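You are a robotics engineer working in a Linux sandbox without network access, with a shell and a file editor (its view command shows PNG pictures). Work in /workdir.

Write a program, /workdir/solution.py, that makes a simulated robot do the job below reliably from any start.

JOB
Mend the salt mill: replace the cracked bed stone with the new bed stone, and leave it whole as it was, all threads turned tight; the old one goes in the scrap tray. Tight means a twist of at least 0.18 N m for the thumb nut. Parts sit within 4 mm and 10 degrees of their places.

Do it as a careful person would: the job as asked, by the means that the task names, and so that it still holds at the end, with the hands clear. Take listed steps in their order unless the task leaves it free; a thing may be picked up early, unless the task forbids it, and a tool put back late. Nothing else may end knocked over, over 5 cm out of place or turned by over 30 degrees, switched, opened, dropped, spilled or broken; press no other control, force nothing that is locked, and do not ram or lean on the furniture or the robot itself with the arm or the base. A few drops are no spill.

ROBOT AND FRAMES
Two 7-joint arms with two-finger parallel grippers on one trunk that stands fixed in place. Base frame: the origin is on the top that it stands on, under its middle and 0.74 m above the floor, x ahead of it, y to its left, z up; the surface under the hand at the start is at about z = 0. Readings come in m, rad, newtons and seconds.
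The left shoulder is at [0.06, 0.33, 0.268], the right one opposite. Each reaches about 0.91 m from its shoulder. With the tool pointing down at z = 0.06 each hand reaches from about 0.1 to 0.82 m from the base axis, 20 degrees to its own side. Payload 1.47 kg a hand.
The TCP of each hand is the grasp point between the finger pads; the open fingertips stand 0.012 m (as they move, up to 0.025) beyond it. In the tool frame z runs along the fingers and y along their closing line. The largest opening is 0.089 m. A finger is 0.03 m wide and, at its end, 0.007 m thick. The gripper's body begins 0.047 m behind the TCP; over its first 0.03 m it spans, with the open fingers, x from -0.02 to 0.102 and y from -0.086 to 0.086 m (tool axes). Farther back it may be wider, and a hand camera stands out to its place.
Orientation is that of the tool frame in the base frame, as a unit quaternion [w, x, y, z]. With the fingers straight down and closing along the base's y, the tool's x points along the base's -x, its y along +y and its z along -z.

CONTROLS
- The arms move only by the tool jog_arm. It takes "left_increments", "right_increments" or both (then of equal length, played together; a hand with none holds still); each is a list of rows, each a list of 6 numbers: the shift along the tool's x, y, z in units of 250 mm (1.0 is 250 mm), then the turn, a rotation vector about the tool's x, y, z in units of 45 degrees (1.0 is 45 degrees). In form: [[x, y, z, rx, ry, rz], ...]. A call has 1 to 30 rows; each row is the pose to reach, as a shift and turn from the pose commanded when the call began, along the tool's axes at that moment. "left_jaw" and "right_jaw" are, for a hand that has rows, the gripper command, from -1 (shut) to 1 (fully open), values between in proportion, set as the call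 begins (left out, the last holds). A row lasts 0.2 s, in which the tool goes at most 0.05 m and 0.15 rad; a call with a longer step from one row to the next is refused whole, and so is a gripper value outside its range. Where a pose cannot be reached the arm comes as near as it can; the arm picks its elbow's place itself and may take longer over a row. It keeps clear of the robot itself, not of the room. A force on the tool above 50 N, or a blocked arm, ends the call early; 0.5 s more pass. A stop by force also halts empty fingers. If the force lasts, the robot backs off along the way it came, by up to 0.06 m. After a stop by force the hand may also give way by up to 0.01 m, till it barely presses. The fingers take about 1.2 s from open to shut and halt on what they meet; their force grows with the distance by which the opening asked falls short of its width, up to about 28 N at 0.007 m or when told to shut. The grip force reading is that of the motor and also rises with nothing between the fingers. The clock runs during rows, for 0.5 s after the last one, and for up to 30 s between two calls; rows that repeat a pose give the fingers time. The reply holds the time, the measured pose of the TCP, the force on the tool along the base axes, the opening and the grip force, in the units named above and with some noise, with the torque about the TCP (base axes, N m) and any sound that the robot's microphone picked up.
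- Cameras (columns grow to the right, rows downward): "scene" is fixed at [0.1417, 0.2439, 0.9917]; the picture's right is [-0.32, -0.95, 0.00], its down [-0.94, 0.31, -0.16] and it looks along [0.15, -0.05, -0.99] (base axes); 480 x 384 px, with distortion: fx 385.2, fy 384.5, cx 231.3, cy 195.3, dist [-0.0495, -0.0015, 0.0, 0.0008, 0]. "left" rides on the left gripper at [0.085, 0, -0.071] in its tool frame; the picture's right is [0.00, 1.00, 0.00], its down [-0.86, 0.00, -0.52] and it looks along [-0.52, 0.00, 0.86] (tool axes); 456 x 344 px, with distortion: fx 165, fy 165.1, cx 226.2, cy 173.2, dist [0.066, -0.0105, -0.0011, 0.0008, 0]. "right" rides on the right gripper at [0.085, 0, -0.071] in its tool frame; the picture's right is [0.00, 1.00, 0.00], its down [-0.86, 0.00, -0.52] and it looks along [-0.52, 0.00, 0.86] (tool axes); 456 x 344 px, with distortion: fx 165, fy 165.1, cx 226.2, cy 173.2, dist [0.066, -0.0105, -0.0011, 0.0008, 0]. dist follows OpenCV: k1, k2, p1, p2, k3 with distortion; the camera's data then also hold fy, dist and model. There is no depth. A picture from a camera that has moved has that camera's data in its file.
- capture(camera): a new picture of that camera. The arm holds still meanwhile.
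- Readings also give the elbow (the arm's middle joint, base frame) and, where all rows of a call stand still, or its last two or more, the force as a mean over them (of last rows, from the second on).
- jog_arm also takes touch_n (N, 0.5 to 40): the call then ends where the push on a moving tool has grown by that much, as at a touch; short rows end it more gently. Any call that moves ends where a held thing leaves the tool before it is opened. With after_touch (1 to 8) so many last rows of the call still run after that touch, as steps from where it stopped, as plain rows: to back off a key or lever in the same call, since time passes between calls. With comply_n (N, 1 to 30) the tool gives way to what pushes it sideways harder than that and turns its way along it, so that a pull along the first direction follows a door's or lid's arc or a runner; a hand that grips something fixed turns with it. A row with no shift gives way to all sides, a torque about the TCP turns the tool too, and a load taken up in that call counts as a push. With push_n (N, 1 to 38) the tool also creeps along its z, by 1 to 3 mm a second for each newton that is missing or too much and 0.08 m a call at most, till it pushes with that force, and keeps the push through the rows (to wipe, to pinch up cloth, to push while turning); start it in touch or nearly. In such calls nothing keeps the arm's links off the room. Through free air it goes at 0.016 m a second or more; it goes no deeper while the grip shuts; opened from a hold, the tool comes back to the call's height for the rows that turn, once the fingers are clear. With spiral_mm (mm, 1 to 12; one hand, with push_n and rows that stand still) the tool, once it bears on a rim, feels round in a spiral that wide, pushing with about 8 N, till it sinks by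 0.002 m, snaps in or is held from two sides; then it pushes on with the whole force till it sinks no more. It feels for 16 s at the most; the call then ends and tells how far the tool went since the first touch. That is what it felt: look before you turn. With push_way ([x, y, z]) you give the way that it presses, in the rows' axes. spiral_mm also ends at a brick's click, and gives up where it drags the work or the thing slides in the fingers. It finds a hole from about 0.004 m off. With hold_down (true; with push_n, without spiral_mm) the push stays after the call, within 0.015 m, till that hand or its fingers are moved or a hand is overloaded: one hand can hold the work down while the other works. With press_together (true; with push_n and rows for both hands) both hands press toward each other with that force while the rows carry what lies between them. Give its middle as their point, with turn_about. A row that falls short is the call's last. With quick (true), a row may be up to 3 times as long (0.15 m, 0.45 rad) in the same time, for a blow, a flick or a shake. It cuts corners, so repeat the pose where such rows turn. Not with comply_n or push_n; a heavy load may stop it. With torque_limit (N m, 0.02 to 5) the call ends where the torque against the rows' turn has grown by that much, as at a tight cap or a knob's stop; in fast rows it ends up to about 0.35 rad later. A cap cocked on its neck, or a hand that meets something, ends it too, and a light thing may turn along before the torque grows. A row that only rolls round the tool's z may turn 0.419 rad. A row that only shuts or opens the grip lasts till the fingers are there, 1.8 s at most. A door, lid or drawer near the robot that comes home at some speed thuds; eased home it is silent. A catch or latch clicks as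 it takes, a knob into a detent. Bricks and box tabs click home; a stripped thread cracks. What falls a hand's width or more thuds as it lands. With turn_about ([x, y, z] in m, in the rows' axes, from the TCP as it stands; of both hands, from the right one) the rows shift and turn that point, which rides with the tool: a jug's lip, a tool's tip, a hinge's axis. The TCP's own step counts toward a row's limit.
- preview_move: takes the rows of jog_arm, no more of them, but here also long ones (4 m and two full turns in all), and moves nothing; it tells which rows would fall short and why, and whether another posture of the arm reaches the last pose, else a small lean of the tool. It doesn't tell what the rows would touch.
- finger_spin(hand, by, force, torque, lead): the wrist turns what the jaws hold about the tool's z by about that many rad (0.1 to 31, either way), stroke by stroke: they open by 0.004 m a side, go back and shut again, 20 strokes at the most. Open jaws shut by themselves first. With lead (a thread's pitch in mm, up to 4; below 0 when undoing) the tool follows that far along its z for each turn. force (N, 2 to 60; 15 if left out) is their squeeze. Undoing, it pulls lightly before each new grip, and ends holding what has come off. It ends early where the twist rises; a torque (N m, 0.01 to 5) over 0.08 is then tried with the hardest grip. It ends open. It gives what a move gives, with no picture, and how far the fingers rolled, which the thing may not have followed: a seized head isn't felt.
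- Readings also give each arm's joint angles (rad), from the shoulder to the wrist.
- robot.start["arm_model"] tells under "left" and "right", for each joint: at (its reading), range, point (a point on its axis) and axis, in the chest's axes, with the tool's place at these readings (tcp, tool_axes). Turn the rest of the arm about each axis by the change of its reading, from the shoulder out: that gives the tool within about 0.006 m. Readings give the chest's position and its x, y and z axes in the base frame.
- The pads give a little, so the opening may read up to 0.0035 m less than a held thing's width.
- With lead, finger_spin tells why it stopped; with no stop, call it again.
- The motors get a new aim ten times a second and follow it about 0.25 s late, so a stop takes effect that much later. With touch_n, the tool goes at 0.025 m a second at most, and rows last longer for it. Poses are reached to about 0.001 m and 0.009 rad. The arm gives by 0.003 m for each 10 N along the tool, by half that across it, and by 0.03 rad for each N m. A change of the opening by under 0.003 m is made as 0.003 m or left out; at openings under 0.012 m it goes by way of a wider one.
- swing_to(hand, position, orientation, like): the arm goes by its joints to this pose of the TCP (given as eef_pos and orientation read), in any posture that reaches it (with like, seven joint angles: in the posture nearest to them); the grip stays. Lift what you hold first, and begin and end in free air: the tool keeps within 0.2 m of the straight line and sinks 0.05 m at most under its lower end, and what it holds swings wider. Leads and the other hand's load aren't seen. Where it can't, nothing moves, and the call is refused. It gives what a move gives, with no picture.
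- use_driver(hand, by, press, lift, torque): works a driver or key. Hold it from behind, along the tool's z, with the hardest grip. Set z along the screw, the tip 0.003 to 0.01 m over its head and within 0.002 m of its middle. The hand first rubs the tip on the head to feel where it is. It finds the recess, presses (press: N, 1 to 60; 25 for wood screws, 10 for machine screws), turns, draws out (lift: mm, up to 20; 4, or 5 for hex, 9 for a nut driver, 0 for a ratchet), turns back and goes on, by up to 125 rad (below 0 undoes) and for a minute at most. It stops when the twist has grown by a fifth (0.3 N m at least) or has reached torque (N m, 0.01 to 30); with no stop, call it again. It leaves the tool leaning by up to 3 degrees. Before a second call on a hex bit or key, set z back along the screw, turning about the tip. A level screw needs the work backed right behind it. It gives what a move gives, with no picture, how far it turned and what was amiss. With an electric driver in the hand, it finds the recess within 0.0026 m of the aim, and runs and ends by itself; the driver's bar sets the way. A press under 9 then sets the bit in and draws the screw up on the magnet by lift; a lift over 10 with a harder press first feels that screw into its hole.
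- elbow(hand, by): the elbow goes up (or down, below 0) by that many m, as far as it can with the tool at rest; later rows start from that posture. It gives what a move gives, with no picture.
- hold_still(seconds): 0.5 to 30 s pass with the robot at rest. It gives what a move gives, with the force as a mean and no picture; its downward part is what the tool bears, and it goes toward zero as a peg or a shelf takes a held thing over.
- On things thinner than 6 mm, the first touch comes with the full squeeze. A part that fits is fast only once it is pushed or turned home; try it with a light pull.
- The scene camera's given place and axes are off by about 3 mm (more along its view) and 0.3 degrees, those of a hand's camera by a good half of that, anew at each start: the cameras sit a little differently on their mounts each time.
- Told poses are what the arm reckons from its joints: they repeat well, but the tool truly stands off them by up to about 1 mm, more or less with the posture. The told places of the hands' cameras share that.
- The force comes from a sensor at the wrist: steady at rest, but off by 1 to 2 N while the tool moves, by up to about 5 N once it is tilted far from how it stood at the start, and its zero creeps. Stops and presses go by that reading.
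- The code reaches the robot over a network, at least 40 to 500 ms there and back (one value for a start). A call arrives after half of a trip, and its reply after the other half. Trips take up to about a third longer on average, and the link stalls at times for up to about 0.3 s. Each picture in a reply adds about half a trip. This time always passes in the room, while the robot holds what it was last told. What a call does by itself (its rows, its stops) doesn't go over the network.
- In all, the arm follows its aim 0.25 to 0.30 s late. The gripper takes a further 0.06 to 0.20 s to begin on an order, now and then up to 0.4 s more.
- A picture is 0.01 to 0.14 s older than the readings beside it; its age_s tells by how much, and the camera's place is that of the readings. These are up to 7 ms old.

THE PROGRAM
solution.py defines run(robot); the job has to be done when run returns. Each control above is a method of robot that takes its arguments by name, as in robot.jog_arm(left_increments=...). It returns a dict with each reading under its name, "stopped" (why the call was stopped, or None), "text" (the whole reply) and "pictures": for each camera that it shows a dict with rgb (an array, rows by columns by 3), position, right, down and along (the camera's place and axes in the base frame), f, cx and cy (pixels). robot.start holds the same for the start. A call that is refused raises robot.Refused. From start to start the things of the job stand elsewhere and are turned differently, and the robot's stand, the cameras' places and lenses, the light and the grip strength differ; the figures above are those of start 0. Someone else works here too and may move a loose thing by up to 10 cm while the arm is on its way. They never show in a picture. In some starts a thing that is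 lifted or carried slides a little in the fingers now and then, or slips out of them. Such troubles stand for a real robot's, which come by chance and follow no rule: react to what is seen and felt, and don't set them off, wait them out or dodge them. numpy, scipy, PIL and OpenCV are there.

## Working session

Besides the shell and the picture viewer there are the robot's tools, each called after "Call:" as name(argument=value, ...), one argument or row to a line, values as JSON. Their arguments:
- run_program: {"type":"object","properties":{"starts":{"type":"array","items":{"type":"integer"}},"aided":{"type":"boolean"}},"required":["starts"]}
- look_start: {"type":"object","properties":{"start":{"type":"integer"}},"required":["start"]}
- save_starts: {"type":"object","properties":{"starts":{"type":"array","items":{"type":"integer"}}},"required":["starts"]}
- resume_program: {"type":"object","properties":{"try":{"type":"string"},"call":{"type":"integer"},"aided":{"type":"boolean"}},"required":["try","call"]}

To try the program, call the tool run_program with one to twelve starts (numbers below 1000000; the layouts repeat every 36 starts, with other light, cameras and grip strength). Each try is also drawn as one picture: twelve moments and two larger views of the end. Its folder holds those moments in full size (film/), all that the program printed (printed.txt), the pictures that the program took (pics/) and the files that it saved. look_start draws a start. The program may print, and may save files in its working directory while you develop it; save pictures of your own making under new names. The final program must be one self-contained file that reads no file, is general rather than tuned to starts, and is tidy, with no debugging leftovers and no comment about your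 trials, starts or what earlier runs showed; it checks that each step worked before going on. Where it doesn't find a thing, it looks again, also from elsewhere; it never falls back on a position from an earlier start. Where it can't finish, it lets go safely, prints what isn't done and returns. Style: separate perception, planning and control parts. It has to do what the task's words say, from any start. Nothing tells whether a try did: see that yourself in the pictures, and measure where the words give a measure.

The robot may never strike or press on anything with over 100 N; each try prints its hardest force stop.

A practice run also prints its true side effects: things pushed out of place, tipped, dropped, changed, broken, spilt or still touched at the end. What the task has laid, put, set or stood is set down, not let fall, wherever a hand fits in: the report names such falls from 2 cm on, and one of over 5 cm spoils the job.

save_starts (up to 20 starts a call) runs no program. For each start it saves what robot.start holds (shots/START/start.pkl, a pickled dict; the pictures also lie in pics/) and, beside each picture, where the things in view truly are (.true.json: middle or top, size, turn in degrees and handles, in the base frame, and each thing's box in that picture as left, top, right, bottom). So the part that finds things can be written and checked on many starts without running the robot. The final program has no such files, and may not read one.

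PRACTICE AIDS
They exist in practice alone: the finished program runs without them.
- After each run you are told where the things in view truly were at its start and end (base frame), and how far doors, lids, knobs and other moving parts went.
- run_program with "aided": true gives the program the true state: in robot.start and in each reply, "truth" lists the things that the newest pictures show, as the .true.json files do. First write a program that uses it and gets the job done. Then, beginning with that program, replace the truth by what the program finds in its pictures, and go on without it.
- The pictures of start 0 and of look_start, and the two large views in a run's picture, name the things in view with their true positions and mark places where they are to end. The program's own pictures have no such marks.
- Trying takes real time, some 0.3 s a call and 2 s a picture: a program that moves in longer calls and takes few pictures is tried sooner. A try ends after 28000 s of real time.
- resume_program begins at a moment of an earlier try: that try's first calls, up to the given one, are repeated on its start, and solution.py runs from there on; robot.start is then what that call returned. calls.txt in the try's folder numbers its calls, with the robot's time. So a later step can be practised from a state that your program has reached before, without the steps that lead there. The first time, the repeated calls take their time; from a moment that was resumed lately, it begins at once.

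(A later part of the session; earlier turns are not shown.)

View /workdir/dev/m0.png

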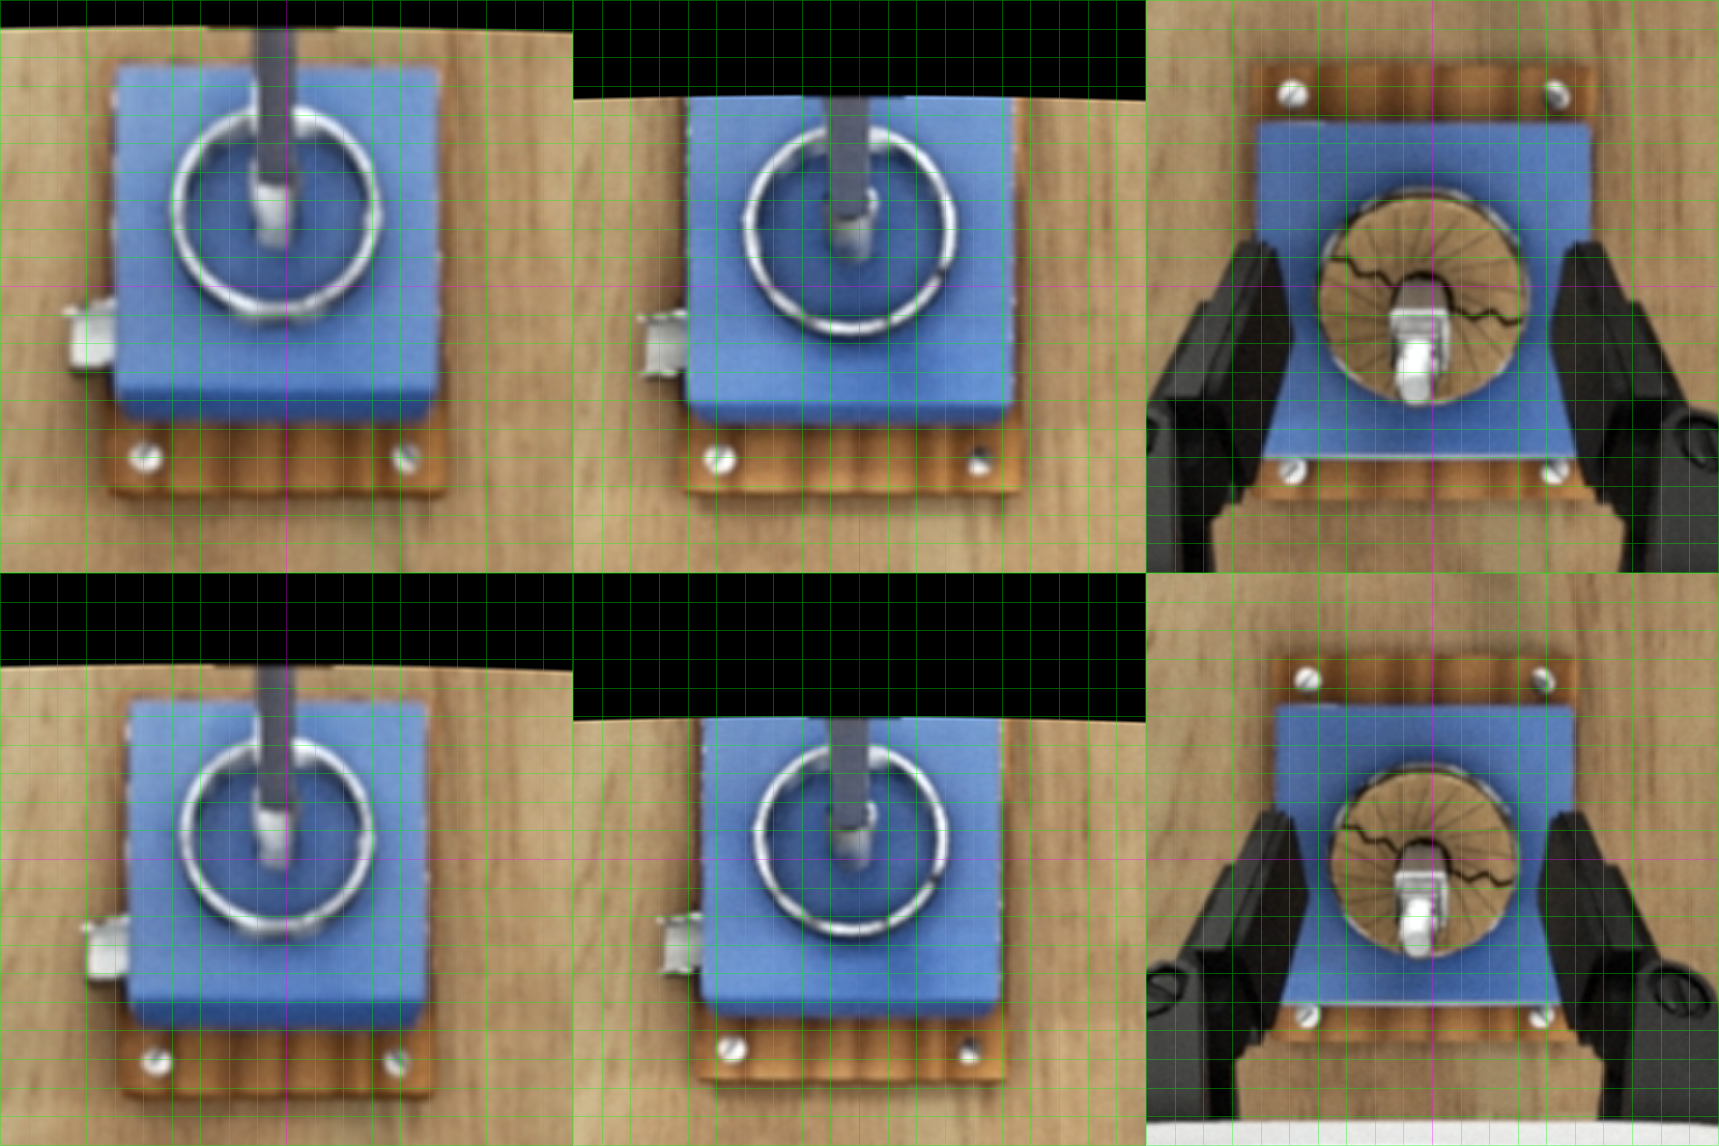

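```bash
cd /workdir; ls; ls src dev runs; cat src/a_head.py
```

```text
dev
pics
runs
shots
solution.py
src
start0
dev:
cam.py
e1.py
e2.py
e3.py
lib0.py
m0.png
m1.png
m2.png
mont.py
plan_test.py
t.py
t2.py
tab.py
v.png

runs:
003_start33
004_start33
005_start33
006_start33
007_start33
008_start33
009_start33
010_start33
011_start33
012_start33
013_start33
014_start33
015_start33
016_start33
017_start33
018_start33
019_start33
020_start23

src:
a_head.py
c_plan.py
"""Mend the salt mill: strip it, scrap the cracked bed stone, fit the new one and rebuild it.

Lengths are in metres and angles in radians, in the robot's base frame.
A *place* is (x, y, z, yaw): the middle of a thing's underside and its turn about the vertical.
A *pose* of a hand is (x, y, z, yaw, tilt): its TCP, the bearing that its camera looks along,
and how far it leans away from the camera's side.
"""
import re
from dataclasses import dataclass

import cv2
import numpy as np
from scipy.spatial.transform import Rotation

# =============================================================================================
# The things of the job, and geometry that all parts share
# =============================================================================================


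@dataclass(frozen=True)
class Part:
    """A loose part of the mill, and how the fingers take it."""
    name: str
    radius: float        # of its round body
    height: float
    seat: float          # height of its underside on the mill
    width: float         # between the pads
    opening: float       # of the fingers on their way to it
    grip_up: float       # TCP over its underside
    grip_ahead: float = 0.0
    tilt: float = 0.0    # bed stones lie too deep for an upright hand: its palm would meet the spindle
    fits: int = 0        # in how many turns it goes on the spindle; 0 for any


NUT = Part('thumb nut', 0.014, 0.016, 0.100, 0.0275, 0.046, 0.0270)
CRANK = Part('crank', 0.012, 0.012, 0.088, 0.014, 0.036, 0.0270, grip_ahead=0.031, fits=1)
HOPPER = Part('hopper', 0.0385, 0.061, 0.026, 0.077, 0.0888, 0.052)
RUNNER = Part('runner stone', 0.0275, 0.020, 0.046, 0.055, 0.072, 0.027, fits=4)
OLD_STONE = Part('cracked bed stone', 0.028, 0.020, 0.026, 0.056, 0.072, 0.0343, 0.005, np.radians(35))
NEW_STONE = Part('new bed stone', 0.028, 0.020, 0.026, 0.056, 0.072, 0.0343, 0.005, np.radians(35))

SPINDLE_TOP = 0.116
THREAD_LENGTH, PITCH = 0.006, 0.001
KNOB_REACH, KNOB_RADIUS, KNOB_TOP = 0.070, 0.011, 0.036     # from the underside of the crank's hub
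BASE_HALF, BASE_TOP = 0.052, 0.026
PLATE_HALF = (0.075, 0.058)
TRAY_HALF, TRAY_RIM, TRAY_FLOOR = 0.060, 0.020, 0.004
LEAFLET_HALF, LEAFLET_HIGH, LEAFLET_LEAN, LEAFLET_DEEP = 0.21, 0.265, 0.134, 0.193
FULL_OPENING = 0.0888
CARRY_HEIGHT = 0.14       # of a carried part's underside: over everything but the leaflet


def wrap(angle):
    return (angle + np.pi) % (2 * np.pi) - np.pi


def turn_z(angle):
    """Rotation matrices about the vertical."""
    c, s = np.cos(angle), np.sin(angle)
    o = np.zeros_like(c)
    return np.stack([c, -s, o, s, c, o, o, o, o + 1], -1).reshape(np.shape(c) + (3, 3))


def attitude(pose):
    """The tool's axes, as columns, for hand poses."""
    pose = np.asarray(pose, float)
    c, s = np.cos(pose[..., 4]), np.sin(pose[..., 4])
    o = np.zeros_like(c)
    lean = np.stack([-c, o, -s, o, o + 1, o, s, o, -c], -1).reshape(np.shape(c) + (3, 3))
    return turn_z(pose[..., 3]) @ lean


def at_height(pose, z):
    """A copy of poses or places with another z."""
    moved = np.array(pose, float)
    moved[..., 2] = z
    return moved


def fingertip(gap):
    """How far the fingertips stand beyond the TCP: the fingers swing on links."""
    return np.sqrt(0.055 ** 2 - (gap / 2 - 0.0089) ** 2) - 0.030
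```

```bash
cd /workdir; cat src/c_plan.py
```

```text
# =============================================================================================
# Planning: where a hand can stand, and how it gets there without touching anything
# =============================================================================================


class Chain:
    """One arm's kinematics, for many postures at once."""

    def __init__(self, model, chest):
        self.zero = np.array(model['at'])
        self.points = np.array(model['point']) + chest
        self.axes = np.array(model['axis']) / np.linalg.norm(model['axis'], axis=1, keepdims=True)
        self.tcp = np.array(model['tcp']) + chest
        self.tool = np.array(model['tool_axes']).T
        self.low, self.high = np.array(model['range']).T
        self.low[3], self.low[5] = 0.55, 0.15      # keeps off a straight elbow and a straight wrist
        self.foot = self.points[0, :2]

    def forward(self, q):
        """TCP, tool axes, and each joint's point and axis."""
        turn, shift = np.tile(np.eye(3), (len(q), 1, 1)), np.zeros((len(q), 3))
        points, axes = [], []
        for i in range(7):
            points.append(turn @ self.points[i] + shift)
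            axes.append(turn @ self.axes[i])
            turn = turn @ Rotation.from_rotvec(np.outer(q[:, i] - self.zero[i], self.axes[i])).as_matrix()
            shift = points[-1] - turn @ self.points[i]
        return turn @ self.tcp + shift, turn @ self.tool, np.stack(points, 1), np.stack(axes, 1)

    def solve(self, q, poses, steps, keep_swivel=False):
        """Least joint motion toward the poses, as the robot's own jog makes it. Also what is left."""
        q, wanted = np.array(q, float), attitude(poses)
        for _ in range(steps):
            tcp, tool, points, axes = self.forward(q)
            twist = Rotation.from_matrix(wanted @ tool.transpose(0, 2, 1)).as_rotvec()
            error = np.hstack([poses[:, :3] - tcp, 0.3 * twist])
            jacobian = np.concatenate([np.cross(axes, tcp[:, None] - points), 0.3 * axes], 2)
            if keep_swivel:
                jacobian[:, 2] = 0
            normal = jacobian.transpose(0, 2, 1) @ jacobian + 1e-5 * np.eye(6)
            step = (jacobian @ np.linalg.solve(normal, error[..., None]))[..., 0]
            q += step * np.minimum(1, 0.5 / (np.abs(step).max(1, keepdims=True) + 1e-9))
        return q, np.linalg.norm(error, axis=1)

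    def track(self, q, paths):
        """The postures along paths (N, steps, 5); NaN from where a path is lost."""
        postures, lost = [], np.zeros(len(paths), bool)
        q = np.broadcast_to(q, (len(paths), 7))
        for poses in paths.transpose(1, 0, 2):
            q, left = self.solve(q, poses, 3)
            lost |= left > 0.004
            postures.append(np.where(lost[:, None], np.nan, q))
        return np.stack(postures, 1)

    def postures(self, poses):
        """Elbow-up postures (swivels, N, 7) that reach the poses; NaN where there is none."""
        offset = poses[:, :2] - self.foot
        seed = np.tile([0.0, 0.0, 0.0, 2.2, 0.0, 1.0, 0.0], (len(poses), 1))
        seed[:, 0] = np.arctan2(offset[:, 1], offset[:, 0]) * self.axes[0, 2]
        found = [self.solve(seed, poses, 20, keep_swivel=True)]
        for way in (0.45, -0.45):
            q = found[0][0]
            for _ in range(3):
                found.append(self.solve(q + way * np.eye(7)[2], poses, 6, keep_swivel=True))
                q = found[-1][0]
        q = np.array([np.where(left[:, None] < 0.002, q, np.nan) for q, left in found])
        q[..., 6] = wrap(q[..., 6])
        return q

    def balls(self, q, hand):
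        """Balls (x, y, z, radius) that cover the arm from its upper link on; the hand's come last."""
        tcp, tool, points, axes = self.forward(q)
        shoulder, upper, elbow, wrist, flange = (points[:, i] for i in (0, 2, 3, 5, 6))
        forearm = axes[:, 4] * np.sign(np.sum(axes[:, 4] * (wrist - elbow), 1, keepdims=True))
        links = [(shoulder - 0.06 * axes[:, 1], 0.06), (0.7 * shoulder + 0.3 * upper - 0.05 * axes[:, 1], 0.06),
                 (0.35 * shoulder + 0.65 * upper, 0.065), (elbow, 0.08)]
        links += [(wrist - back * forearm, 0.06) for back in (0.27, 0.18, 0.09, 0.0)]
        links += [(flange - back * tool[:, :, 2], 0.05) for back in (0.097, 0.03)]
        centres = np.concatenate([np.stack([centre for centre, _ in links], 1),
                                  tcp[:, None] + hand[:, :3] @ tool.transpose(0, 2, 1)], 1)
        radii = np.r_[[radius for _, radius in links], hand[:, 3]]
        return np.concatenate([centres, np.broadcast_to(radii[:, None], centres.shape[:2] + (1,))], 2)


def hand_balls(gap, held=None):
    """Balls that cover a hand, and the part in it, in the tool's frame."""
    tip, half = fingertip(gap), gap / 2
    balls = [(0, 0, -0.17, 0.045), (0.088, 0, -0.075, 0.022), (0.055, 0, -0.1, 0.02), (-0.04, 0, -0.12, 0.025)]
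    for side in (1, -1):
        balls += [(x, side * (half + 0.004), tip - 0.004, 0.005) for x in (0.011, -0.011)]
        balls += [(0, side * (half + 0.006), tip - 0.028, 0.017), (0, side * (half + 0.02), tip - 0.06, 0.022),
                  (0, side * 0.025, -0.09, 0.04), (0, side * 0.015, -0.125, 0.042)]
    if held:
        centre = np.array([-held.grip_ahead, 0, held.radius - held.grip_up])
        balls.append((*centre @ attitude([0, 0, 0, 0, held.tilt]), held.radius))
    if held is CRANK:
        balls.append((CRANK.grip_ahead - KNOB_REACH, 0, 0.008, 0.018))
    return np.array(balls)


def solid(place, top, ahead=0.0, half=(0.0, 0.0), radius=0.0):
    """An upright box with rounded corners, or a post, that stands on the table."""
    x, y, _, yaw = place
    return x + ahead * np.cos(yaw), y + ahead * np.sin(yaw), yaw, *half, radius, top


def distance_to(solids, balls):
    """The gaps (..., balls, solids) between balls and solids."""
    x, y, yaw, long, wide, radius, top = np.array(solids, np.float32).T
    bx, by, bz, size = np.moveaxis(balls.astype(np.float32), -1, 0)[..., None]
    along = np.abs((bx - x) * np.cos(yaw) + (by - y) * np.sin(yaw)) - long
    across = np.abs((by - y) * np.cos(yaw) - (bx - x) * np.sin(yaw)) - wide
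    flat = np.hypot(np.maximum(along, 0), np.maximum(across, 0)) - radius
    return np.hypot(np.maximum(flat, 0), np.maximum(bz - top, 0)) - size


class Room:
    """What is known to stand about, and where."""

    def __init__(self, feet):
        self.feet = feet
        self.mill = self.tray = self.leaflet = None
        self.places = {}           # of the parts that are not in a hand
        self.resting_arm = np.array([[0.0, 0.0, -1.0, 0.0]])

    def is_mounted(self, part):
        return part in self.places and np.linalg.norm(self.places[part][:2] - self.mill[:2]) < 0.012

    def is_scrapped(self, part):
        if part not in self.places:
            return False
        offset = (self.places[part] - self.tray)[:3] @ turn_z(self.tray[3])
        return np.abs(offset[:2]).max() < TRAY_HALF - part.radius + 0.002

    def solids(self, ignore=()):
        """All solids but those of the things named; 'mill' takes in the parts that are on it."""
        origin = np.zeros(4)
        solids = [solid(origin, 0.07, radius=0.05), solid(origin, 0.115, -0.02, (0.09, 0.026))]
        solids += [solid(origin, z + 0.06, -0.25 * (z - 0.11), radius=0.025) for z in np.arange(0.14, 0.9, 0.1)]
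        if self.mill is not None and 'mill' not in ignore:
            solids += [solid(self.mill, 0.008, half=PLATE_HALF), solid(self.mill, 0.03, half=(BASE_HALF, BASE_HALF)),
                       solid(self.mill - [0, 0, 0, np.pi / 2], 0.02, BASE_HALF, (0.022, 0.04)),
                       solid(self.mill, SPINDLE_TOP, radius=0.008)]
        if self.tray is not None and 'tray' not in ignore:
            solids.append(solid(self.tray, TRAY_RIM, half=(TRAY_HALF, TRAY_HALF)))
        if self.leaflet is not None:
            solids += self.leaflet_and_wall()
        for part, place in self.places.items():
            if part not in ignore and not ('mill' in ignore and self.is_mounted(part)):
                solids.append(solid(place, place[2] + part.height, radius=part.radius))
                if part is CRANK:
                    solids += [solid(place, place[2] + part.height, KNOB_REACH / 2, (KNOB_REACH / 2, 0.007)),
                               solid(place, place[2] + KNOB_TOP, KNOB_REACH, radius=KNOB_RADIUS)]
        return solids

    def leaflet_and_wall(self):
        """The leaflet as a stair. The wall runs square to the mill, somewhere behind the leaflet."""
        steps = 16
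        solids = []
        for k in range(steps):
            front = LEAFLET_LEAN * k / steps
            solids.append(solid(self.leaflet, LEAFLET_HIGH * (k + 1) / steps, (front + LEAFLET_DEEP) / 2,
                                ((LEAFLET_DEEP - front) / 2, LEAFLET_HALF), 0.004))
        square = self.leaflet[3] if self.mill is None else self.mill[3]
        askew = wrap(4 * (self.leaflet[3] - square)) / 4
        behind = LEAFLET_DEEP * np.cos(askew) + LEAFLET_HALF * abs(np.sin(askew))
        return solids + [solid(self.leaflet - [0, 0, 0, askew], 2.0, behind + 1.0, (1.0, 3.0))]

    def clearance(self, balls, ignore=()):
        """The least gap between an arm's balls (..., balls, 4) and anything else, the robot's own feet too."""
        gap = distance_to(self.solids(ignore), balls).min((-1, -2))
        columns = [solid((*foot, 0, 0), 0.32, radius=0.055) for foot in self.feet]
        gap = np.minimum(gap, distance_to(columns, balls[..., 8:, :]).min((-1, -2)))
        apart = np.linalg.norm(balls[..., None, :3] - self.resting_arm[:, :3], axis=-1)
        return np.minimum(gap, (apart - balls[..., None, 3] - self.resting_arm[:, 3] - 0.02).min((-1, -2)))


def grasp_poses(part, place, yaws=None, offset=None):
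    """Hand poses that hold a part at a place. offset: the part from the TCP, along the hand's bearing."""
    if yaws is None:
        yaws = [place[3]] if part is CRANK else place[3] + np.arange(24) * np.pi / 12
    if offset is None:
        offset = [-part.grip_ahead, 0.0, -part.grip_up]
    yaws = np.array(yaws, float)
    return np.column_stack([place[:3] - turn_z(yaws) @ offset, yaws, np.full(len(yaws), part.tilt)])


@dataclass
class Way:
    """A way to a pose over a target: jogged along a path, with a swing to a posture if one is given."""
    cost: float
    target: np.ndarray
    path: np.ndarray
    posture: np.ndarray = None


class Planner:
    """Chooses poses, postures and paths for one arm."""
    LEAST_GAP, EASY_GAP = 0.004, 0.045
    SWING_COST = 2.5

    def __init__(self, chain, room):
        self.chain, self.room = chain, room

    def strain(self, q, hand, ignore=()):
        """0 for postures (..., 7) with room to spare, more near things or joint limits, inf where barred."""
        flat = q.reshape(-1, 7)
        margin = np.minimum(flat - self.chain.low, self.chain.high - flat) - [0.05, 0.05, 0.05, 0.02, 0.05, 0.05, 0.1]
        fit = margin.min(1) > 0
        strain = np.full(len(flat), np.inf)
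        if fit.any():
            gap = self.room.clearance(self.chain.balls(flat[fit], hand), ignore)
            tight = 3 * np.maximum(0, 1 - gap / self.EASY_GAP) + 1.5 * np.maximum(0, 1 - margin[fit].min(1) / 0.2)
            strain[fit] = np.where(gap > self.LEAST_GAP, tight, np.inf)
        return strain.reshape(q.shape[:-1])

    def stances(self, targets, hover, hand, ignore=()):
        """For each target, the cost and posture of the best stance that can also rise to the hover height."""
        q = self.chain.postures(targets)
        cost = self.strain(q, hand, ignore) + 0.6 * np.abs(np.nan_to_num(q[..., 2]))
        swivel, which = np.nonzero(np.isfinite(cost))
        if len(which):
            rise = np.linspace(targets[which], at_height(targets[which], hover), 3, axis=1)[:, 1:]
            cost[swivel, which] += 0.3 * self.strain(self.chain.track(q[swivel, which], rise), hand, ignore).max(1)
        return cost.min(0), q[cost.argmin(0), np.arange(len(targets))]

    def spin_range(self, q, poses, hand):
        """How far the hand can turn about the vertical from each posture: (N, 2), clockwise first."""
        step, count = 0.25, 25
        reach = []
        for way in (-step, step):
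            paths = poses[:, None] + np.outer(np.arange(1, count + 1) * way, np.eye(5)[3])
            free = self.strain(self.chain.track(q, paths), hand, ['mill']) < 2.6
            reach.append(way * np.cumprod(free, 1).sum(1))
        return np.stack(reach, 1)

    def ways(self, q, pose, targets, hover, hand, ignore=(), extra_cost=0.0):
        """Ways from the present posture to the hover height over any of the targets, the best first."""
        cost, postures = self.stances(targets, hover, hand, ignore)
        extra_cost = np.broadcast_to(extra_cost, cost.shape)
        rank = cost + extra_cost + 0.2 * np.abs(np.nan_to_num(postures[:, 6]) - q[6])
        best = [i for i in np.argsort(rank)[:6] if np.isfinite(rank[i])]
        if not best:
            return []
        ways = self.jogged_ways(q, pose, targets[best], hover, hand, ignore, extra_cost[best])
        for i in best[:3]:
            ways += self.swung_ways(q, pose, targets[i], postures[i], hover, hand, rank[i])
        return sorted(ways, key=lambda way: way.cost)

    def jogged_ways(self, q, pose, targets, hover, hand, ignore, extra_cost):
        paths, extra = [], []
        for target, more in zip(targets, extra_cost):
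            turn = wrap(target[3] - pose[3])
            for turn in (turn, turn - np.copysign(2 * np.pi, turn)):
                end = np.r_[target[:3], pose[3] + turn, target[4]]
                for level in sorted({max(z, hover, min(pose[2], hover + 0.05)) for z in (0.0, 0.26, 0.36)}):
                    for curved in (False, True):
                        paths.append(self.path(pose, end, level, hover, curved))
                        extra.append(more)
        paths = np.array(paths)
        postures = self.chain.track(q, paths)
        on_way = self.strain(postures[:, 2:-2], hand).max(1)
        at_end = self.strain(postures[:, -2:], hand, ignore).max(1)
        steps = np.abs(np.diff(paths, axis=1))
        seconds = np.maximum(np.linalg.norm(steps[..., :3], axis=2) / 0.22, steps[..., 3:].max(2) / 0.7).sum(1)
        cost = at_end + 0.4 * on_way + 0.12 * seconds + 0.4 * np.abs(np.nan_to_num(postures[:, -1, 2])) + extra
        return [Way(cost[i], paths[i, -1], paths[i, 1:-2]) for i in np.argsort(cost)[:8] if np.isfinite(cost[i])]

    def path(self, start, end, level, hover, curved):
        """Up to a level, across (straight, or in an arc about the arm's foot), down to hover, down to the end."""
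        across = np.linspace(at_height(start, level), at_height(end, level), 13)
        if curved:
            first, last = (complex(*(pose[:2] - self.chain.foot)) for pose in (start, end))
            arc = first * (last / first) ** np.linspace(0, 1, len(across))
            across[:, :2] = self.chain.foot + np.column_stack([arc.real, arc.imag])
        over = at_height(end, hover)
        return np.vstack([start, (start + across[0]) / 2, across, (across[-1] + over) / 2, over, (over + end) / 2, end])

    def swung_ways(self, q, pose, target, posture, hover, hand, cost):
        """A change of posture, made high up because the tool's path is then the robot's own."""
        for level in (0.38, 0.30, 0.22):
            level = max(level, hover)
            first, last = at_height(pose, max(level, pose[2])), at_height(target, level)
            legs = np.stack([np.linspace(pose, first, 5), np.linspace(target, last, 5)])
            rise, descent = self.chain.track(np.stack([q, posture]), legs)
            swing = np.linspace(rise[-1], descent[-1], 15)
            strain = self.strain(np.vstack([swing, descent[3:]]), hand).max()
            if np.isfinite(strain):
                path = np.stack([first, last, at_height(target, hover)])
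                return [Way(cost + 0.4 * strain + self.SWING_COST, target, path, descent[-1])]
        return []

    def ways_to_rest(self, q, pose, other_foot):
        """Ways to postures that leave the work, and the other arm's reach to it, free."""
        bearing, radius, turn = (grid.ravel() for grid in np.meshgrid(
            np.radians(np.arange(-160, 161, 20)), (0.24, 0.32), (np.pi / 2, np.pi, -np.pi / 2)))
        xy = self.chain.foot + radius[:, None] * np.column_stack([np.cos(bearing), np.sin(bearing)])
        poses = np.column_stack([xy, np.full(len(xy), 0.40), bearing + turn, np.zeros(len(xy))])
        postures = self.chain.postures(poses)
        hand = hand_balls(FULL_OPENING)
        cost = self.strain(postures, hand)
        swivel, which = np.nonzero(np.isfinite(cost))
        postures, poses, cost = postures[swivel, which], poses[which], cost[swivel, which]
        work = [self.room.mill, self.room.tray, *self.room.places.values(), (*other_foot, 0, 0)]
        gaps = distance_to([solid(place, 0.6) for place in work], self.chain.balls(postures, hand))
        cost += 20 * np.maximum(0, 0.45 - gaps[:, 8:].min((1, 2))) + 30 * np.maximum(0, 0.2 - gaps[:, :8, 0].min(1))
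        cost += 0.3 * np.abs(postures[:, 2]) + 0.2 * np.abs(postures - q).max(1)
        ways = []
        for i in np.argsort(cost)[:12]:
            ways += self.swung_ways(q, pose, poses[i], postures[i], poses[i, 2], hand, cost[i])
        return sorted(ways, key=lambda way: way.cost)

    def spots(self, part, bare, other_foot=None):
        """Points of bare table where a part can wait without being in the way, the nearest to the mill first.

        bare: points (N, 3) with the radius of bare table round each.
        """
        size = 0.05 if part is CRANK else part.radius
        xy = bare[bare[:, 2] > size + 0.03, :2]
        for foot in (self.chain.foot, self.chain.foot if other_foot is None else other_foot):
            reach = np.linalg.norm(xy - foot, axis=1)
            xy = xy[(reach > 0.25) & (reach < 0.58)]
        probes = np.column_stack([xy, np.zeros(len(xy)), np.full(len(xy), size)])
        gap = distance_to(self.room.solids([part]), probes).min(1)
        cost = np.linalg.norm(xy - self.room.mill[:2], axis=1) + 5 * np.maximum(0, 0.075 - gap)
        chosen = []
        for i in np.argsort(cost):
            if gap[i] > 0.035 and len(chosen) < 8 and all(np.linalg.norm(xy[i] - xy[k]) > 0.04 for k in chosen):
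                chosen.append(i)
        return xy[chosen], 8 * cost[chosen]
```

```bash
cd /workdir; cat dev/lib0.py; cat dev/cam.py; cat dev/plan_test.py; cat dev/mont.py
```

```text
import numpy as np, cv2, os, sys, pickle, json, time
from scipy.spatial.transform import Rotation as Rot, Slerp

def quat_R(q): return Rot.from_quat([q[1],q[2],q[3],q[0]]).as_matrix()
def R_quat(R):
    x,y,z,w=Rot.from_matrix(R).as_quat(); return [float(w),float(x),float(y),float(z)]
def down(yaw,pitch=0.0):
    """tool down; yaw=0: camera at -x side of the TCP, looking toward +x"""
    R0=np.array([[-1,0,0],[0,1,0],[0,0,-1.]])
    return Rot.from_euler('z',yaw).as_matrix()@Rot.from_euler('y',-pitch).as_matrix()@R0
class Arm:
    def __init__(s,robot,hand):
        s.r=robot; s.h=hand; s.last=robot.start
    @property
    def p(s): return np.array(s.last[s.h+'_eef_pos'])
    @property
    def R(s): return quat_R(s.last[s.h+'_orientation'])
    def rows(s,p,R,step=0.04,astep=0.13,nmin=1):
        R0=s.R; d=R0.T@(np.array(p)-s.p); rv=Rot.from_matrix(R0.T@R).as_rotvec()
        n=max(nmin,int(np.ceil(np.linalg.norm(d)/step)),int(np.ceil(np.linalg.norm(rv)/astep)))
        return [list(map(float,np.r_[d*k/n/0.25,rv*k/n/(np.pi/4)])) for k in range(1,n+1)]
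    def jog(s,rows,jaw=None,**kw):
        a={s.h+'_increments':rows}
        if jaw is not None: a[s.h+'_jaw']=float(jaw)
        s.last=s.r.jog_arm(**a,**kw); return s.last
    def move(s,p,R=None,jaw=None,step=0.04,astep=0.13,hold=0,**kw):
        if R is None: R=s.R
        for _ in range(4):
            rows=s.rows(p,R,step,astep)
            done=len(rows)+hold<=30
            r=s.jog((rows+[rows[-1]]*hold) if done else rows[:25],jaw,**kw)
            if 'out of reach' in r['text']: raise RuntimeError(r['text'])
            if done or r['stopped']: return r
        raise RuntimeError('no headway')
    def show(s,tag=''):
        l=s.last;h=s.h
        print(tag,'t',l['time'],'p',l[h+'_eef_pos'],'q',l[h+'_orientation'],'F',l[h+'_force'],'T',l[h+'_wrist_torque'],'gap',l[h+'_finger_gap'],l[h+'_grip_force'],'j',l[h+'_joint angles'],'stop',l['stopped'])
    def grip(s,w,n=1):
        return s.jog([[0]*6]*n,jaw=np.clip(2*w/0.0888-1,-1,1))
    def cap(s,cam=None):
        r=s.r.capture(camera=cam or s.h); return r['pictures'][cam or s.h]
def truth(r,name):
    for t in r['truth']:
        if t['name']==name: return t
def tip(g):
    y=0.035465-(0.0888-g)/2
    return 0.012+np.sqrt(0.055**2-y*y)-0.042039
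def brief(r):
    print('   |',' / '.join(l for l in r['text'].split('\n') if not l.startswith(('right_','chest','left_elbow'))))
def tr(r):
    for t in r['truth']:
        if t['name'] not in('leaflet','scrap','salt crock','herb crock','scrap tray'): print('      ',t)
def cam_pose(c,yaw,pitch):
    R=down(yaw,pitch); return np.array(c)-R@np.array([0.085,0,-0.071]),R
def side(robot,Rt,tgt,z,dist=0.15,yaws=(45,),pitch=59):
    for y in yaws:
        y=np.radians(y); d=np.array([np.cos(y),np.sin(y),0])
        c=np.array([tgt[0],tgt[1],z])-dist*d
        p,R=cam_pose(c,y,np.radians(pitch))
        Rt.move(p+[0,0,0.1]-0.03*d,R); Rt.move(p,R,hold=1); Rt.show('side'); Rt.cap(); Rt.move(p+[0,0,0.1]-0.03*d,R)
def rod(a,t):
    K=np.array([[0,-a[2],a[1]],[a[2],0,-a[0]],[-a[1],a[0],0]])
    return np.eye(3)+np.sin(t)*K+(1-np.cos(t))*K@K
class Kin:
    def __init__(s,m,chest=(0,0,0.268)):
        s.at=np.array(m['at']); s.rng=np.array(m['range']); s.pt=np.array(m['point'])+chest
        s.ax=np.array(m['axis']); s.ax/=np.linalg.norm(s.ax,axis=1)[:,None]
        s.tcp=np.array(m['tcp'])+chest; s.Rt=np.array(m['tool_axes']).T
    def fk(s,q):
        R=np.eye(3);t=np.zeros(3);P=[];A=[]
        for i in range(7):
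            P.append(R@s.pt[i]+t);A.append(R@s.ax[i])
            Ri=rod(s.ax[i],q[i]-s.at[i]); t=R@(s.pt[i]-Ri@s.pt[i])+t; R=R@Ri
        return R@s.tcp+t,R@s.Rt,np.array(P),np.array(A)
    def ik(s,p,R,q0,fix=(2,)):
        q=np.array(q0,float); free=[i for i in range(7) if i not in fix]
        for _ in range(200):
            t,Q,P,A=s.fk(q); e=np.r_[p-t,0.3*Rot.from_matrix(R@Q.T).as_rotvec()]
            if np.linalg.norm(e)<1e-5: break
            J=np.r_[np.cross(A,t-P).T,0.3*A.T][:,free]
            d=J.T@np.linalg.solve(J@J.T+1e-4*np.eye(6),e); d*=min(1,0.3/np.abs(d).max())
            q[free]+=d; q[6]=(q[6]+np.pi)%(2*np.pi)-np.pi; q=np.clip(q,s.rng[:,0],s.rng[:,1])
        return q,np.linalg.norm(e)
MODEL=pickle.load(open('/workdir/shots/0/start.pkl','rb'))['arm_model']
KIN={h:Kin(MODEL[h]) for h in('left','right')}
def natural(h,p,R):
    k=KIN[h]; b=k.pt[0]; a=np.arctan2(p[1]-b[1],p[0]-b[0])*k.ax[0][2]
    return k.ik(np.array(p,float),R,[a,0,0,2.2,0,1.0,0])
def swing(A,p,R):
    q,e=natural(A.h,p,R); print('swing',np.round(q,2),e)
    A.last=A.r.swing_to(hand=A.h,position=list(map(float,p)),orientation=R_quat(R),like=list(map(float,q))); A.show('swung')
def trn(robot,*names):
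    r=robot.capture(camera='left')
    for t in r['truth']:
        if any(n in t['name'] for n in names): print('      ',t)
def brief(r):
    print('   |',' / '.join(l.replace('left_','') for l in r['text'].split('\n') if not l.startswith(('right_','chest','left_elbow','left joints','left_joint'))))
def tilt_pose(xy,zc,yaw,th,d=0.005,gap=0.056):
    R=down(yaw,-th); u=down(yaw)[:,0]
    return np.array([xy[0],xy[1],zc])-d*u-R@np.array([-0.015,0,tip(gap)]),R
def st(L,tag=''):
    r=L.last;h=L.h
    rv=Rot.from_matrix(L.R@down(-np.pi/2).T).as_rotvec()
    print(tag,'t',r['time'],'p',r[h+'_eef_pos'],'rv',np.round(rv,4),'F',r.get(h+'_mean force',r[h+'_force']),'T',r[h+'_wrist_torque'],'g',r[h+'_finger_gap'],'|',[l for l in r['text'].split('\n') if not l.startswith(('right_','chest','left_','left joints','time'))])
import numpy as np, cv2, json
from PIL import Image
def load(f):
    d=json.load(open(f.replace('.png','.json'))); d['rgb']=np.array(Image.open(f).convert('RGB'))
    for k in('position','right','down','along','dist'): d[k]=np.array(d[k],float)
    return d
def proj(c,P):
    d=np.asarray(P,float)-c['position']; z=d@c['along']; x=d@c['right']/z; y=d@c['down']/z
    k1,k2,p1,p2,k3=c['dist']; r2=x*x+y*y; g=1+r2*(k1+r2*(k2+r2*k3))
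    return np.stack([c['f']*(x*g+2*p1*x*y+p2*(r2+2*x*x))+c['cx'],c['fy']*(y*g+p1*(r2+2*y*y)+2*p2*x*y)+c['cy']],-1)
def rect(c,xy,z,half,res,grid=0.01):
    n=int(round(half/res)); a=np.arange(-n,n+1)*res
    X,Y=np.meshgrid(a,-a); P=np.stack([X+xy[0],Y+xy[1],np.full_like(X,z)],-1)
    uv=proj(c,P).astype(np.float32); im=cv2.remap(c['rgb'],uv[...,0],uv[...,1],cv2.INTER_CUBIC)
    if grid:
        o=im.copy(); m=int(half/grid)
        for k in range(-m,m+1):
            i=n+int(round(k*grid/res)); col=(0,255,0) if k else (255,0,255)
            cv2.line(o,(i,0),(i,2*n),col,1); cv2.line(o,(0,i),(2*n,i),col,1)
        im=cv2.addWeighted(im,0.65,o,0.35,0)
    return im
def vrect(c,xy,zc,half,res,grid=0.01,u=None):
    n=int(round(half/res)); a=np.arange(-n,n+1)*res
    if u is None:
        v=np.array(xy)-c['position'][:2]; v/=np.linalg.norm(v); u=np.array([v[1],-v[0]])
    X,Z=np.meshgrid(a,-a); P=np.stack([xy[0]+X*u[0],xy[1]+X*u[1],Z+zc],-1)
    uv=proj(c,P).astype(np.float32); im=cv2.remap(c['rgb'],uv[...,0],uv[...,1],cv2.INTER_CUBIC)
    o=im.copy(); m=int(half/grid)
    for k in range(-m,m+1):
        i=n+int(round(k*grid/res)); col=(0,255,0) if k else (255,0,255)
        cv2.line(o,(i,0),(i,2*n),col,1); cv2.line(o,(0,i),(2*n,i),col,1)
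    return cv2.addWeighted(im,0.65,o,0.35,0)
def sheet(ims,out,cols=3):
    h=max(i.shape[0] for i in ims); w=max(i.shape[1] for i in ims)
    M=np.zeros((h*((len(ims)+cols-1)//cols),w*cols,3),np.uint8)
    for k,i in enumerate(ims): M[(k//cols)*h:(k//cols)*h+i.shape[0],(k%cols)*w:(k%cols)*w+i.shape[1]]=i
    Image.fromarray(M).save(out)
import sys,glob,json,pickle,time
exec(open('/workdir/src/a_head.py').read()+open('/workdir/src/c_plan.py').read())
np.set_printoptions(precision=2,suppress=True,linewidth=200)
def T(s):
    d={}
    for f in glob.glob(f'shots/{s}/pics/*.true.json'):
        for t in json.load(open(f))['things']: d[t['name']]=t
    return d
def pl(t,z=0): return np.array([*t['centre'][:2],z,np.radians(t['yaw'])])
def setup(s):
    d=pickle.load(open(f'shots/{s}/start.pkl','rb')); t=T(s)
    ch={h:Chain(d['arm_model'][h],np.array(d['chest position'])) for h in('left','right')}
    room=Room([c.foot for c in ch.values()])
    room.mill=pl(t['thumb nut']); room.tray=pl(t['scrap tray']) if 'scrap tray' in t else np.array([0.25,-0.2,0,0])
    if 'leaflet' in t:
        L=pl(t['leaflet']); L[3]+=np.pi/2; L[:2]-=0.0965*np.array([np.cos(L[3]),np.sin(L[3])]); room.leaflet=L
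    else: room.leaflet=np.array([-0.07,0.03,0,np.pi])
    for p in(NUT,CRANK,HOPPER,RUNNER,OLD_STONE): room.places[p]=at_height(room.mill,p.seat)
    room.places[NEW_STONE]=pl(t['new bed stone'])
    return d,ch,room
if __name__=='__main__':
  for s in range(36):
    d,ch,room=setup(s); t0=time.time()
    for h in ch:
        P=Planner(ch[h],room); out=[]
        for p in(NUT,CRANK,HOPPER,RUNNER,OLD_STONE):
            g=grasp_poses(p,room.places[p]); c,q=P.stances(g,CARRY_HEIGHT+p.grip_up,hand_balls(p.opening),['mill'])
            out.append(f'{c.min():4.1f}/{np.isfinite(c).sum():2d}')
            if p is NUT:
                ok=np.isfinite(c); sp=np.diff(P.spin_range(q[ok],g[ok],hand_balls(0.036))).max() if ok.any() else 0
        pls=dict(room.places); room.places={NEW_STONE:pls[NEW_STONE]}
        c,q=P.stances(grasp_poses(OLD_STONE,at_height(room.tray,0.004)),0.174,hand_balls(0.072),['tray']); out.append(f'tray {c.min():4.1f}/{np.isfinite(c).sum():2d}')
        c,q=P.stances(grasp_poses(NEW_STONE,room.places[NEW_STONE]),0.174,hand_balls(0.072),[NEW_STONE]); out.append(f'new {c.min():4.1f}/{np.isfinite(c).sum():2d}')
        room.places=pls
        print(s,h[0],room.mill[:2],f'spin {sp:5.2f}',*out,round(time.time()-t0,1))
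import sys,glob
from PIL import Image, ImageDraw
def mont(files,out,cols=3,scale=1.0,crop=None):
    ims=[Image.open(f).convert('RGB') for f in files]
    if crop: ims=[i.crop(crop) for i in ims]
    ims=[i.resize((int(i.width*scale),int(i.height*scale)),Image.LANCZOS) for i in ims]
    w=max(i.width for i in ims);h=max(i.height for i in ims)
    M=Image.new('RGB',(w*cols,h*((len(ims)+cols-1)//cols)))
    for k,i in enumerate(ims):
        ImageDraw.Draw(i).text((3,3),'/'.join(files[k].split('/')[-3:]).replace('pics/',''),fill=(255,255,0))
        M.paste(i,((k%cols)*w,(k//cols)*h))
    M.save(out)
if __name__=='__main__':
    out,cols,scale,crop=sys.argv[1],int(sys.argv[2]),float(sys.argv[3]),sys.argv[4]
    mont(sys.argv[5:],out,cols,scale,None if crop=='-' else tuple(map(int,crop.split(','))))
```

```bash
cd /workdir; python3 dev/mont.py dev/m0.png 3 1.0 - shots/{0,4,11}/pics/*scene.png shots/{0,4,11}/pics/*left.png shots/{0,4,11}/pics/*right.png; cat shots/0/pics/*scene.true.json | head -80; cat dev/e3.py
```

```text
{"time_s": 0.0, "things": [{"name": "new bed stone", "centre": [0.17, 0.072, 0.01], "size": [0.056, 0.056, 0.02], "yaw": -97.0, "tilt": 0, "foot_top_z": [0.0, 0.02], "box": [282, 216, 305, 239]}, {"name": "runner stone", "centre": [0.417, 0.219, 0.056], "size": [0.055, 0.055, 0.02], "yaw": -135.0, "tilt": 0, "foot_top_z": [0.046, 0.066]}, {"name": "wooden hopper", "centre": [0.417, 0.219, 0.057], "size": [0.077, 0.077, 0.061], "yaw": -135.0, "tilt": 0, "foot_top_z": [0.026, 0.087], "box": [191, 135, 223, 168]}, {"name": "mill crank", "centre": [0.393, 0.195, 0.106], "size": [0.093, 0.024, 0.036], "yaw": -135.0, "tilt": 0, "foot_top_z": [0.088, 0.124], "box": [202, 146, 237, 163]}, {"name": "thumb nut", "centre": [0.417, 0.219, 0.108], "size": [0.028, 0.028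, 0.016], "yaw": -135.0, "tilt": 0, "foot_top_z": [0.1, 0.116], "box": [199, 138, 211, 151]}, {"name": "scrap", "top": [0.356, 0.077, 0.004], "size": [0.114, 0.114], "yaw": 46.0}, {"name": "leaflet", "centre": [0.574, -0.007, 0.133], "size": [0.42, 0.193, 0.265], "yaw": -129.0, "tilt": 0, "foot_top_z": [0.0, 0.265], "box": [185, -9, 362, 136]}, {"name": "scrap tray", "centre": [0.356, 0.077, 0.01], "size": [0.12, 0.12, 0.02], "yaw": 46.0, "tilt": 0, "foot_top_z": [0.0, 0.02], "box": [238, 131, 296, 189]}]}def prev(robot,A,poses):
    R0=A.R; rows=[list(map(float,np.r_[R0.T@(np.array(p)-A.p)/0.25,Rot.from_matrix(R0.T@R).as_rotvec()/(np.pi/4)])) for p,R in poses]
    t=time.time()
    try: r=robot.preview_move(**{A.h+'_increments':rows})
    except robot.Refused as e: print('REFUSED',e); return
    print(round(time.time()-t,2),{k:v for k,v in r.items() if k not in('truth',)})
def run(robot):
    L=Arm(robot,'left'); Rt=Arm(robot,'right')
    print([k for k in dir(robot) if not k.startswith('_')])
    swing(Rt,[0.3,-0.5,0.4],down(-np.pi/2))
    swing(L,[0.134,0.064,0.33],down(np.pi))
    prev(robot,L,[([0.134,0.064,0.127],down(np.pi))])
    prev(robot,L,[([0.134,0.064,z],down(np.pi)) for z in (0.25,0.2,0.15,0.127,0.1,0.073,0.05,0.03)])
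    prev(robot,L,[([0.134,0.064,0.127],down(np.pi+0.25*k)) for k in range(13)])
    prev(robot,L,[([0.134,0.064,0.127],down(np.pi-0.25*k)) for k in range(13)])
    prev(robot,L,[([0.134-0.01*k,0.064,0.127],down(np.pi)) for k in range(13)])
    prev(robot,L,[([0.9,0.064,0.127],down(np.pi))])
    rows=[[0,0,0.8,0,0,0]]+[[0,0,0.8,0,0,0.25*k/(np.pi/4)] for k in range(1,26)]
    print(robot.preview_move(left_increments=rows))
    rows=[[0,0,0.8,0,0,0]]+[[0,0,0.8,0,0,-0.25*k/(np.pi/4)] for k in range(1,26)]
    print(robot.preview_move(left_increments=rows))
    try: print(robot.swing_to(hand='left',position=[0.02,0.0,0.33],orientation=[0,0,1,0]))
    except robot.Refused as e: print('REFUSED',e)
    try: print(robot.swing_to(hand='left',position=[1.2,0.0,0.33],orientation=[0,0,1,0]))
    except robot.Refused as e: print('REFUSED',e)
```

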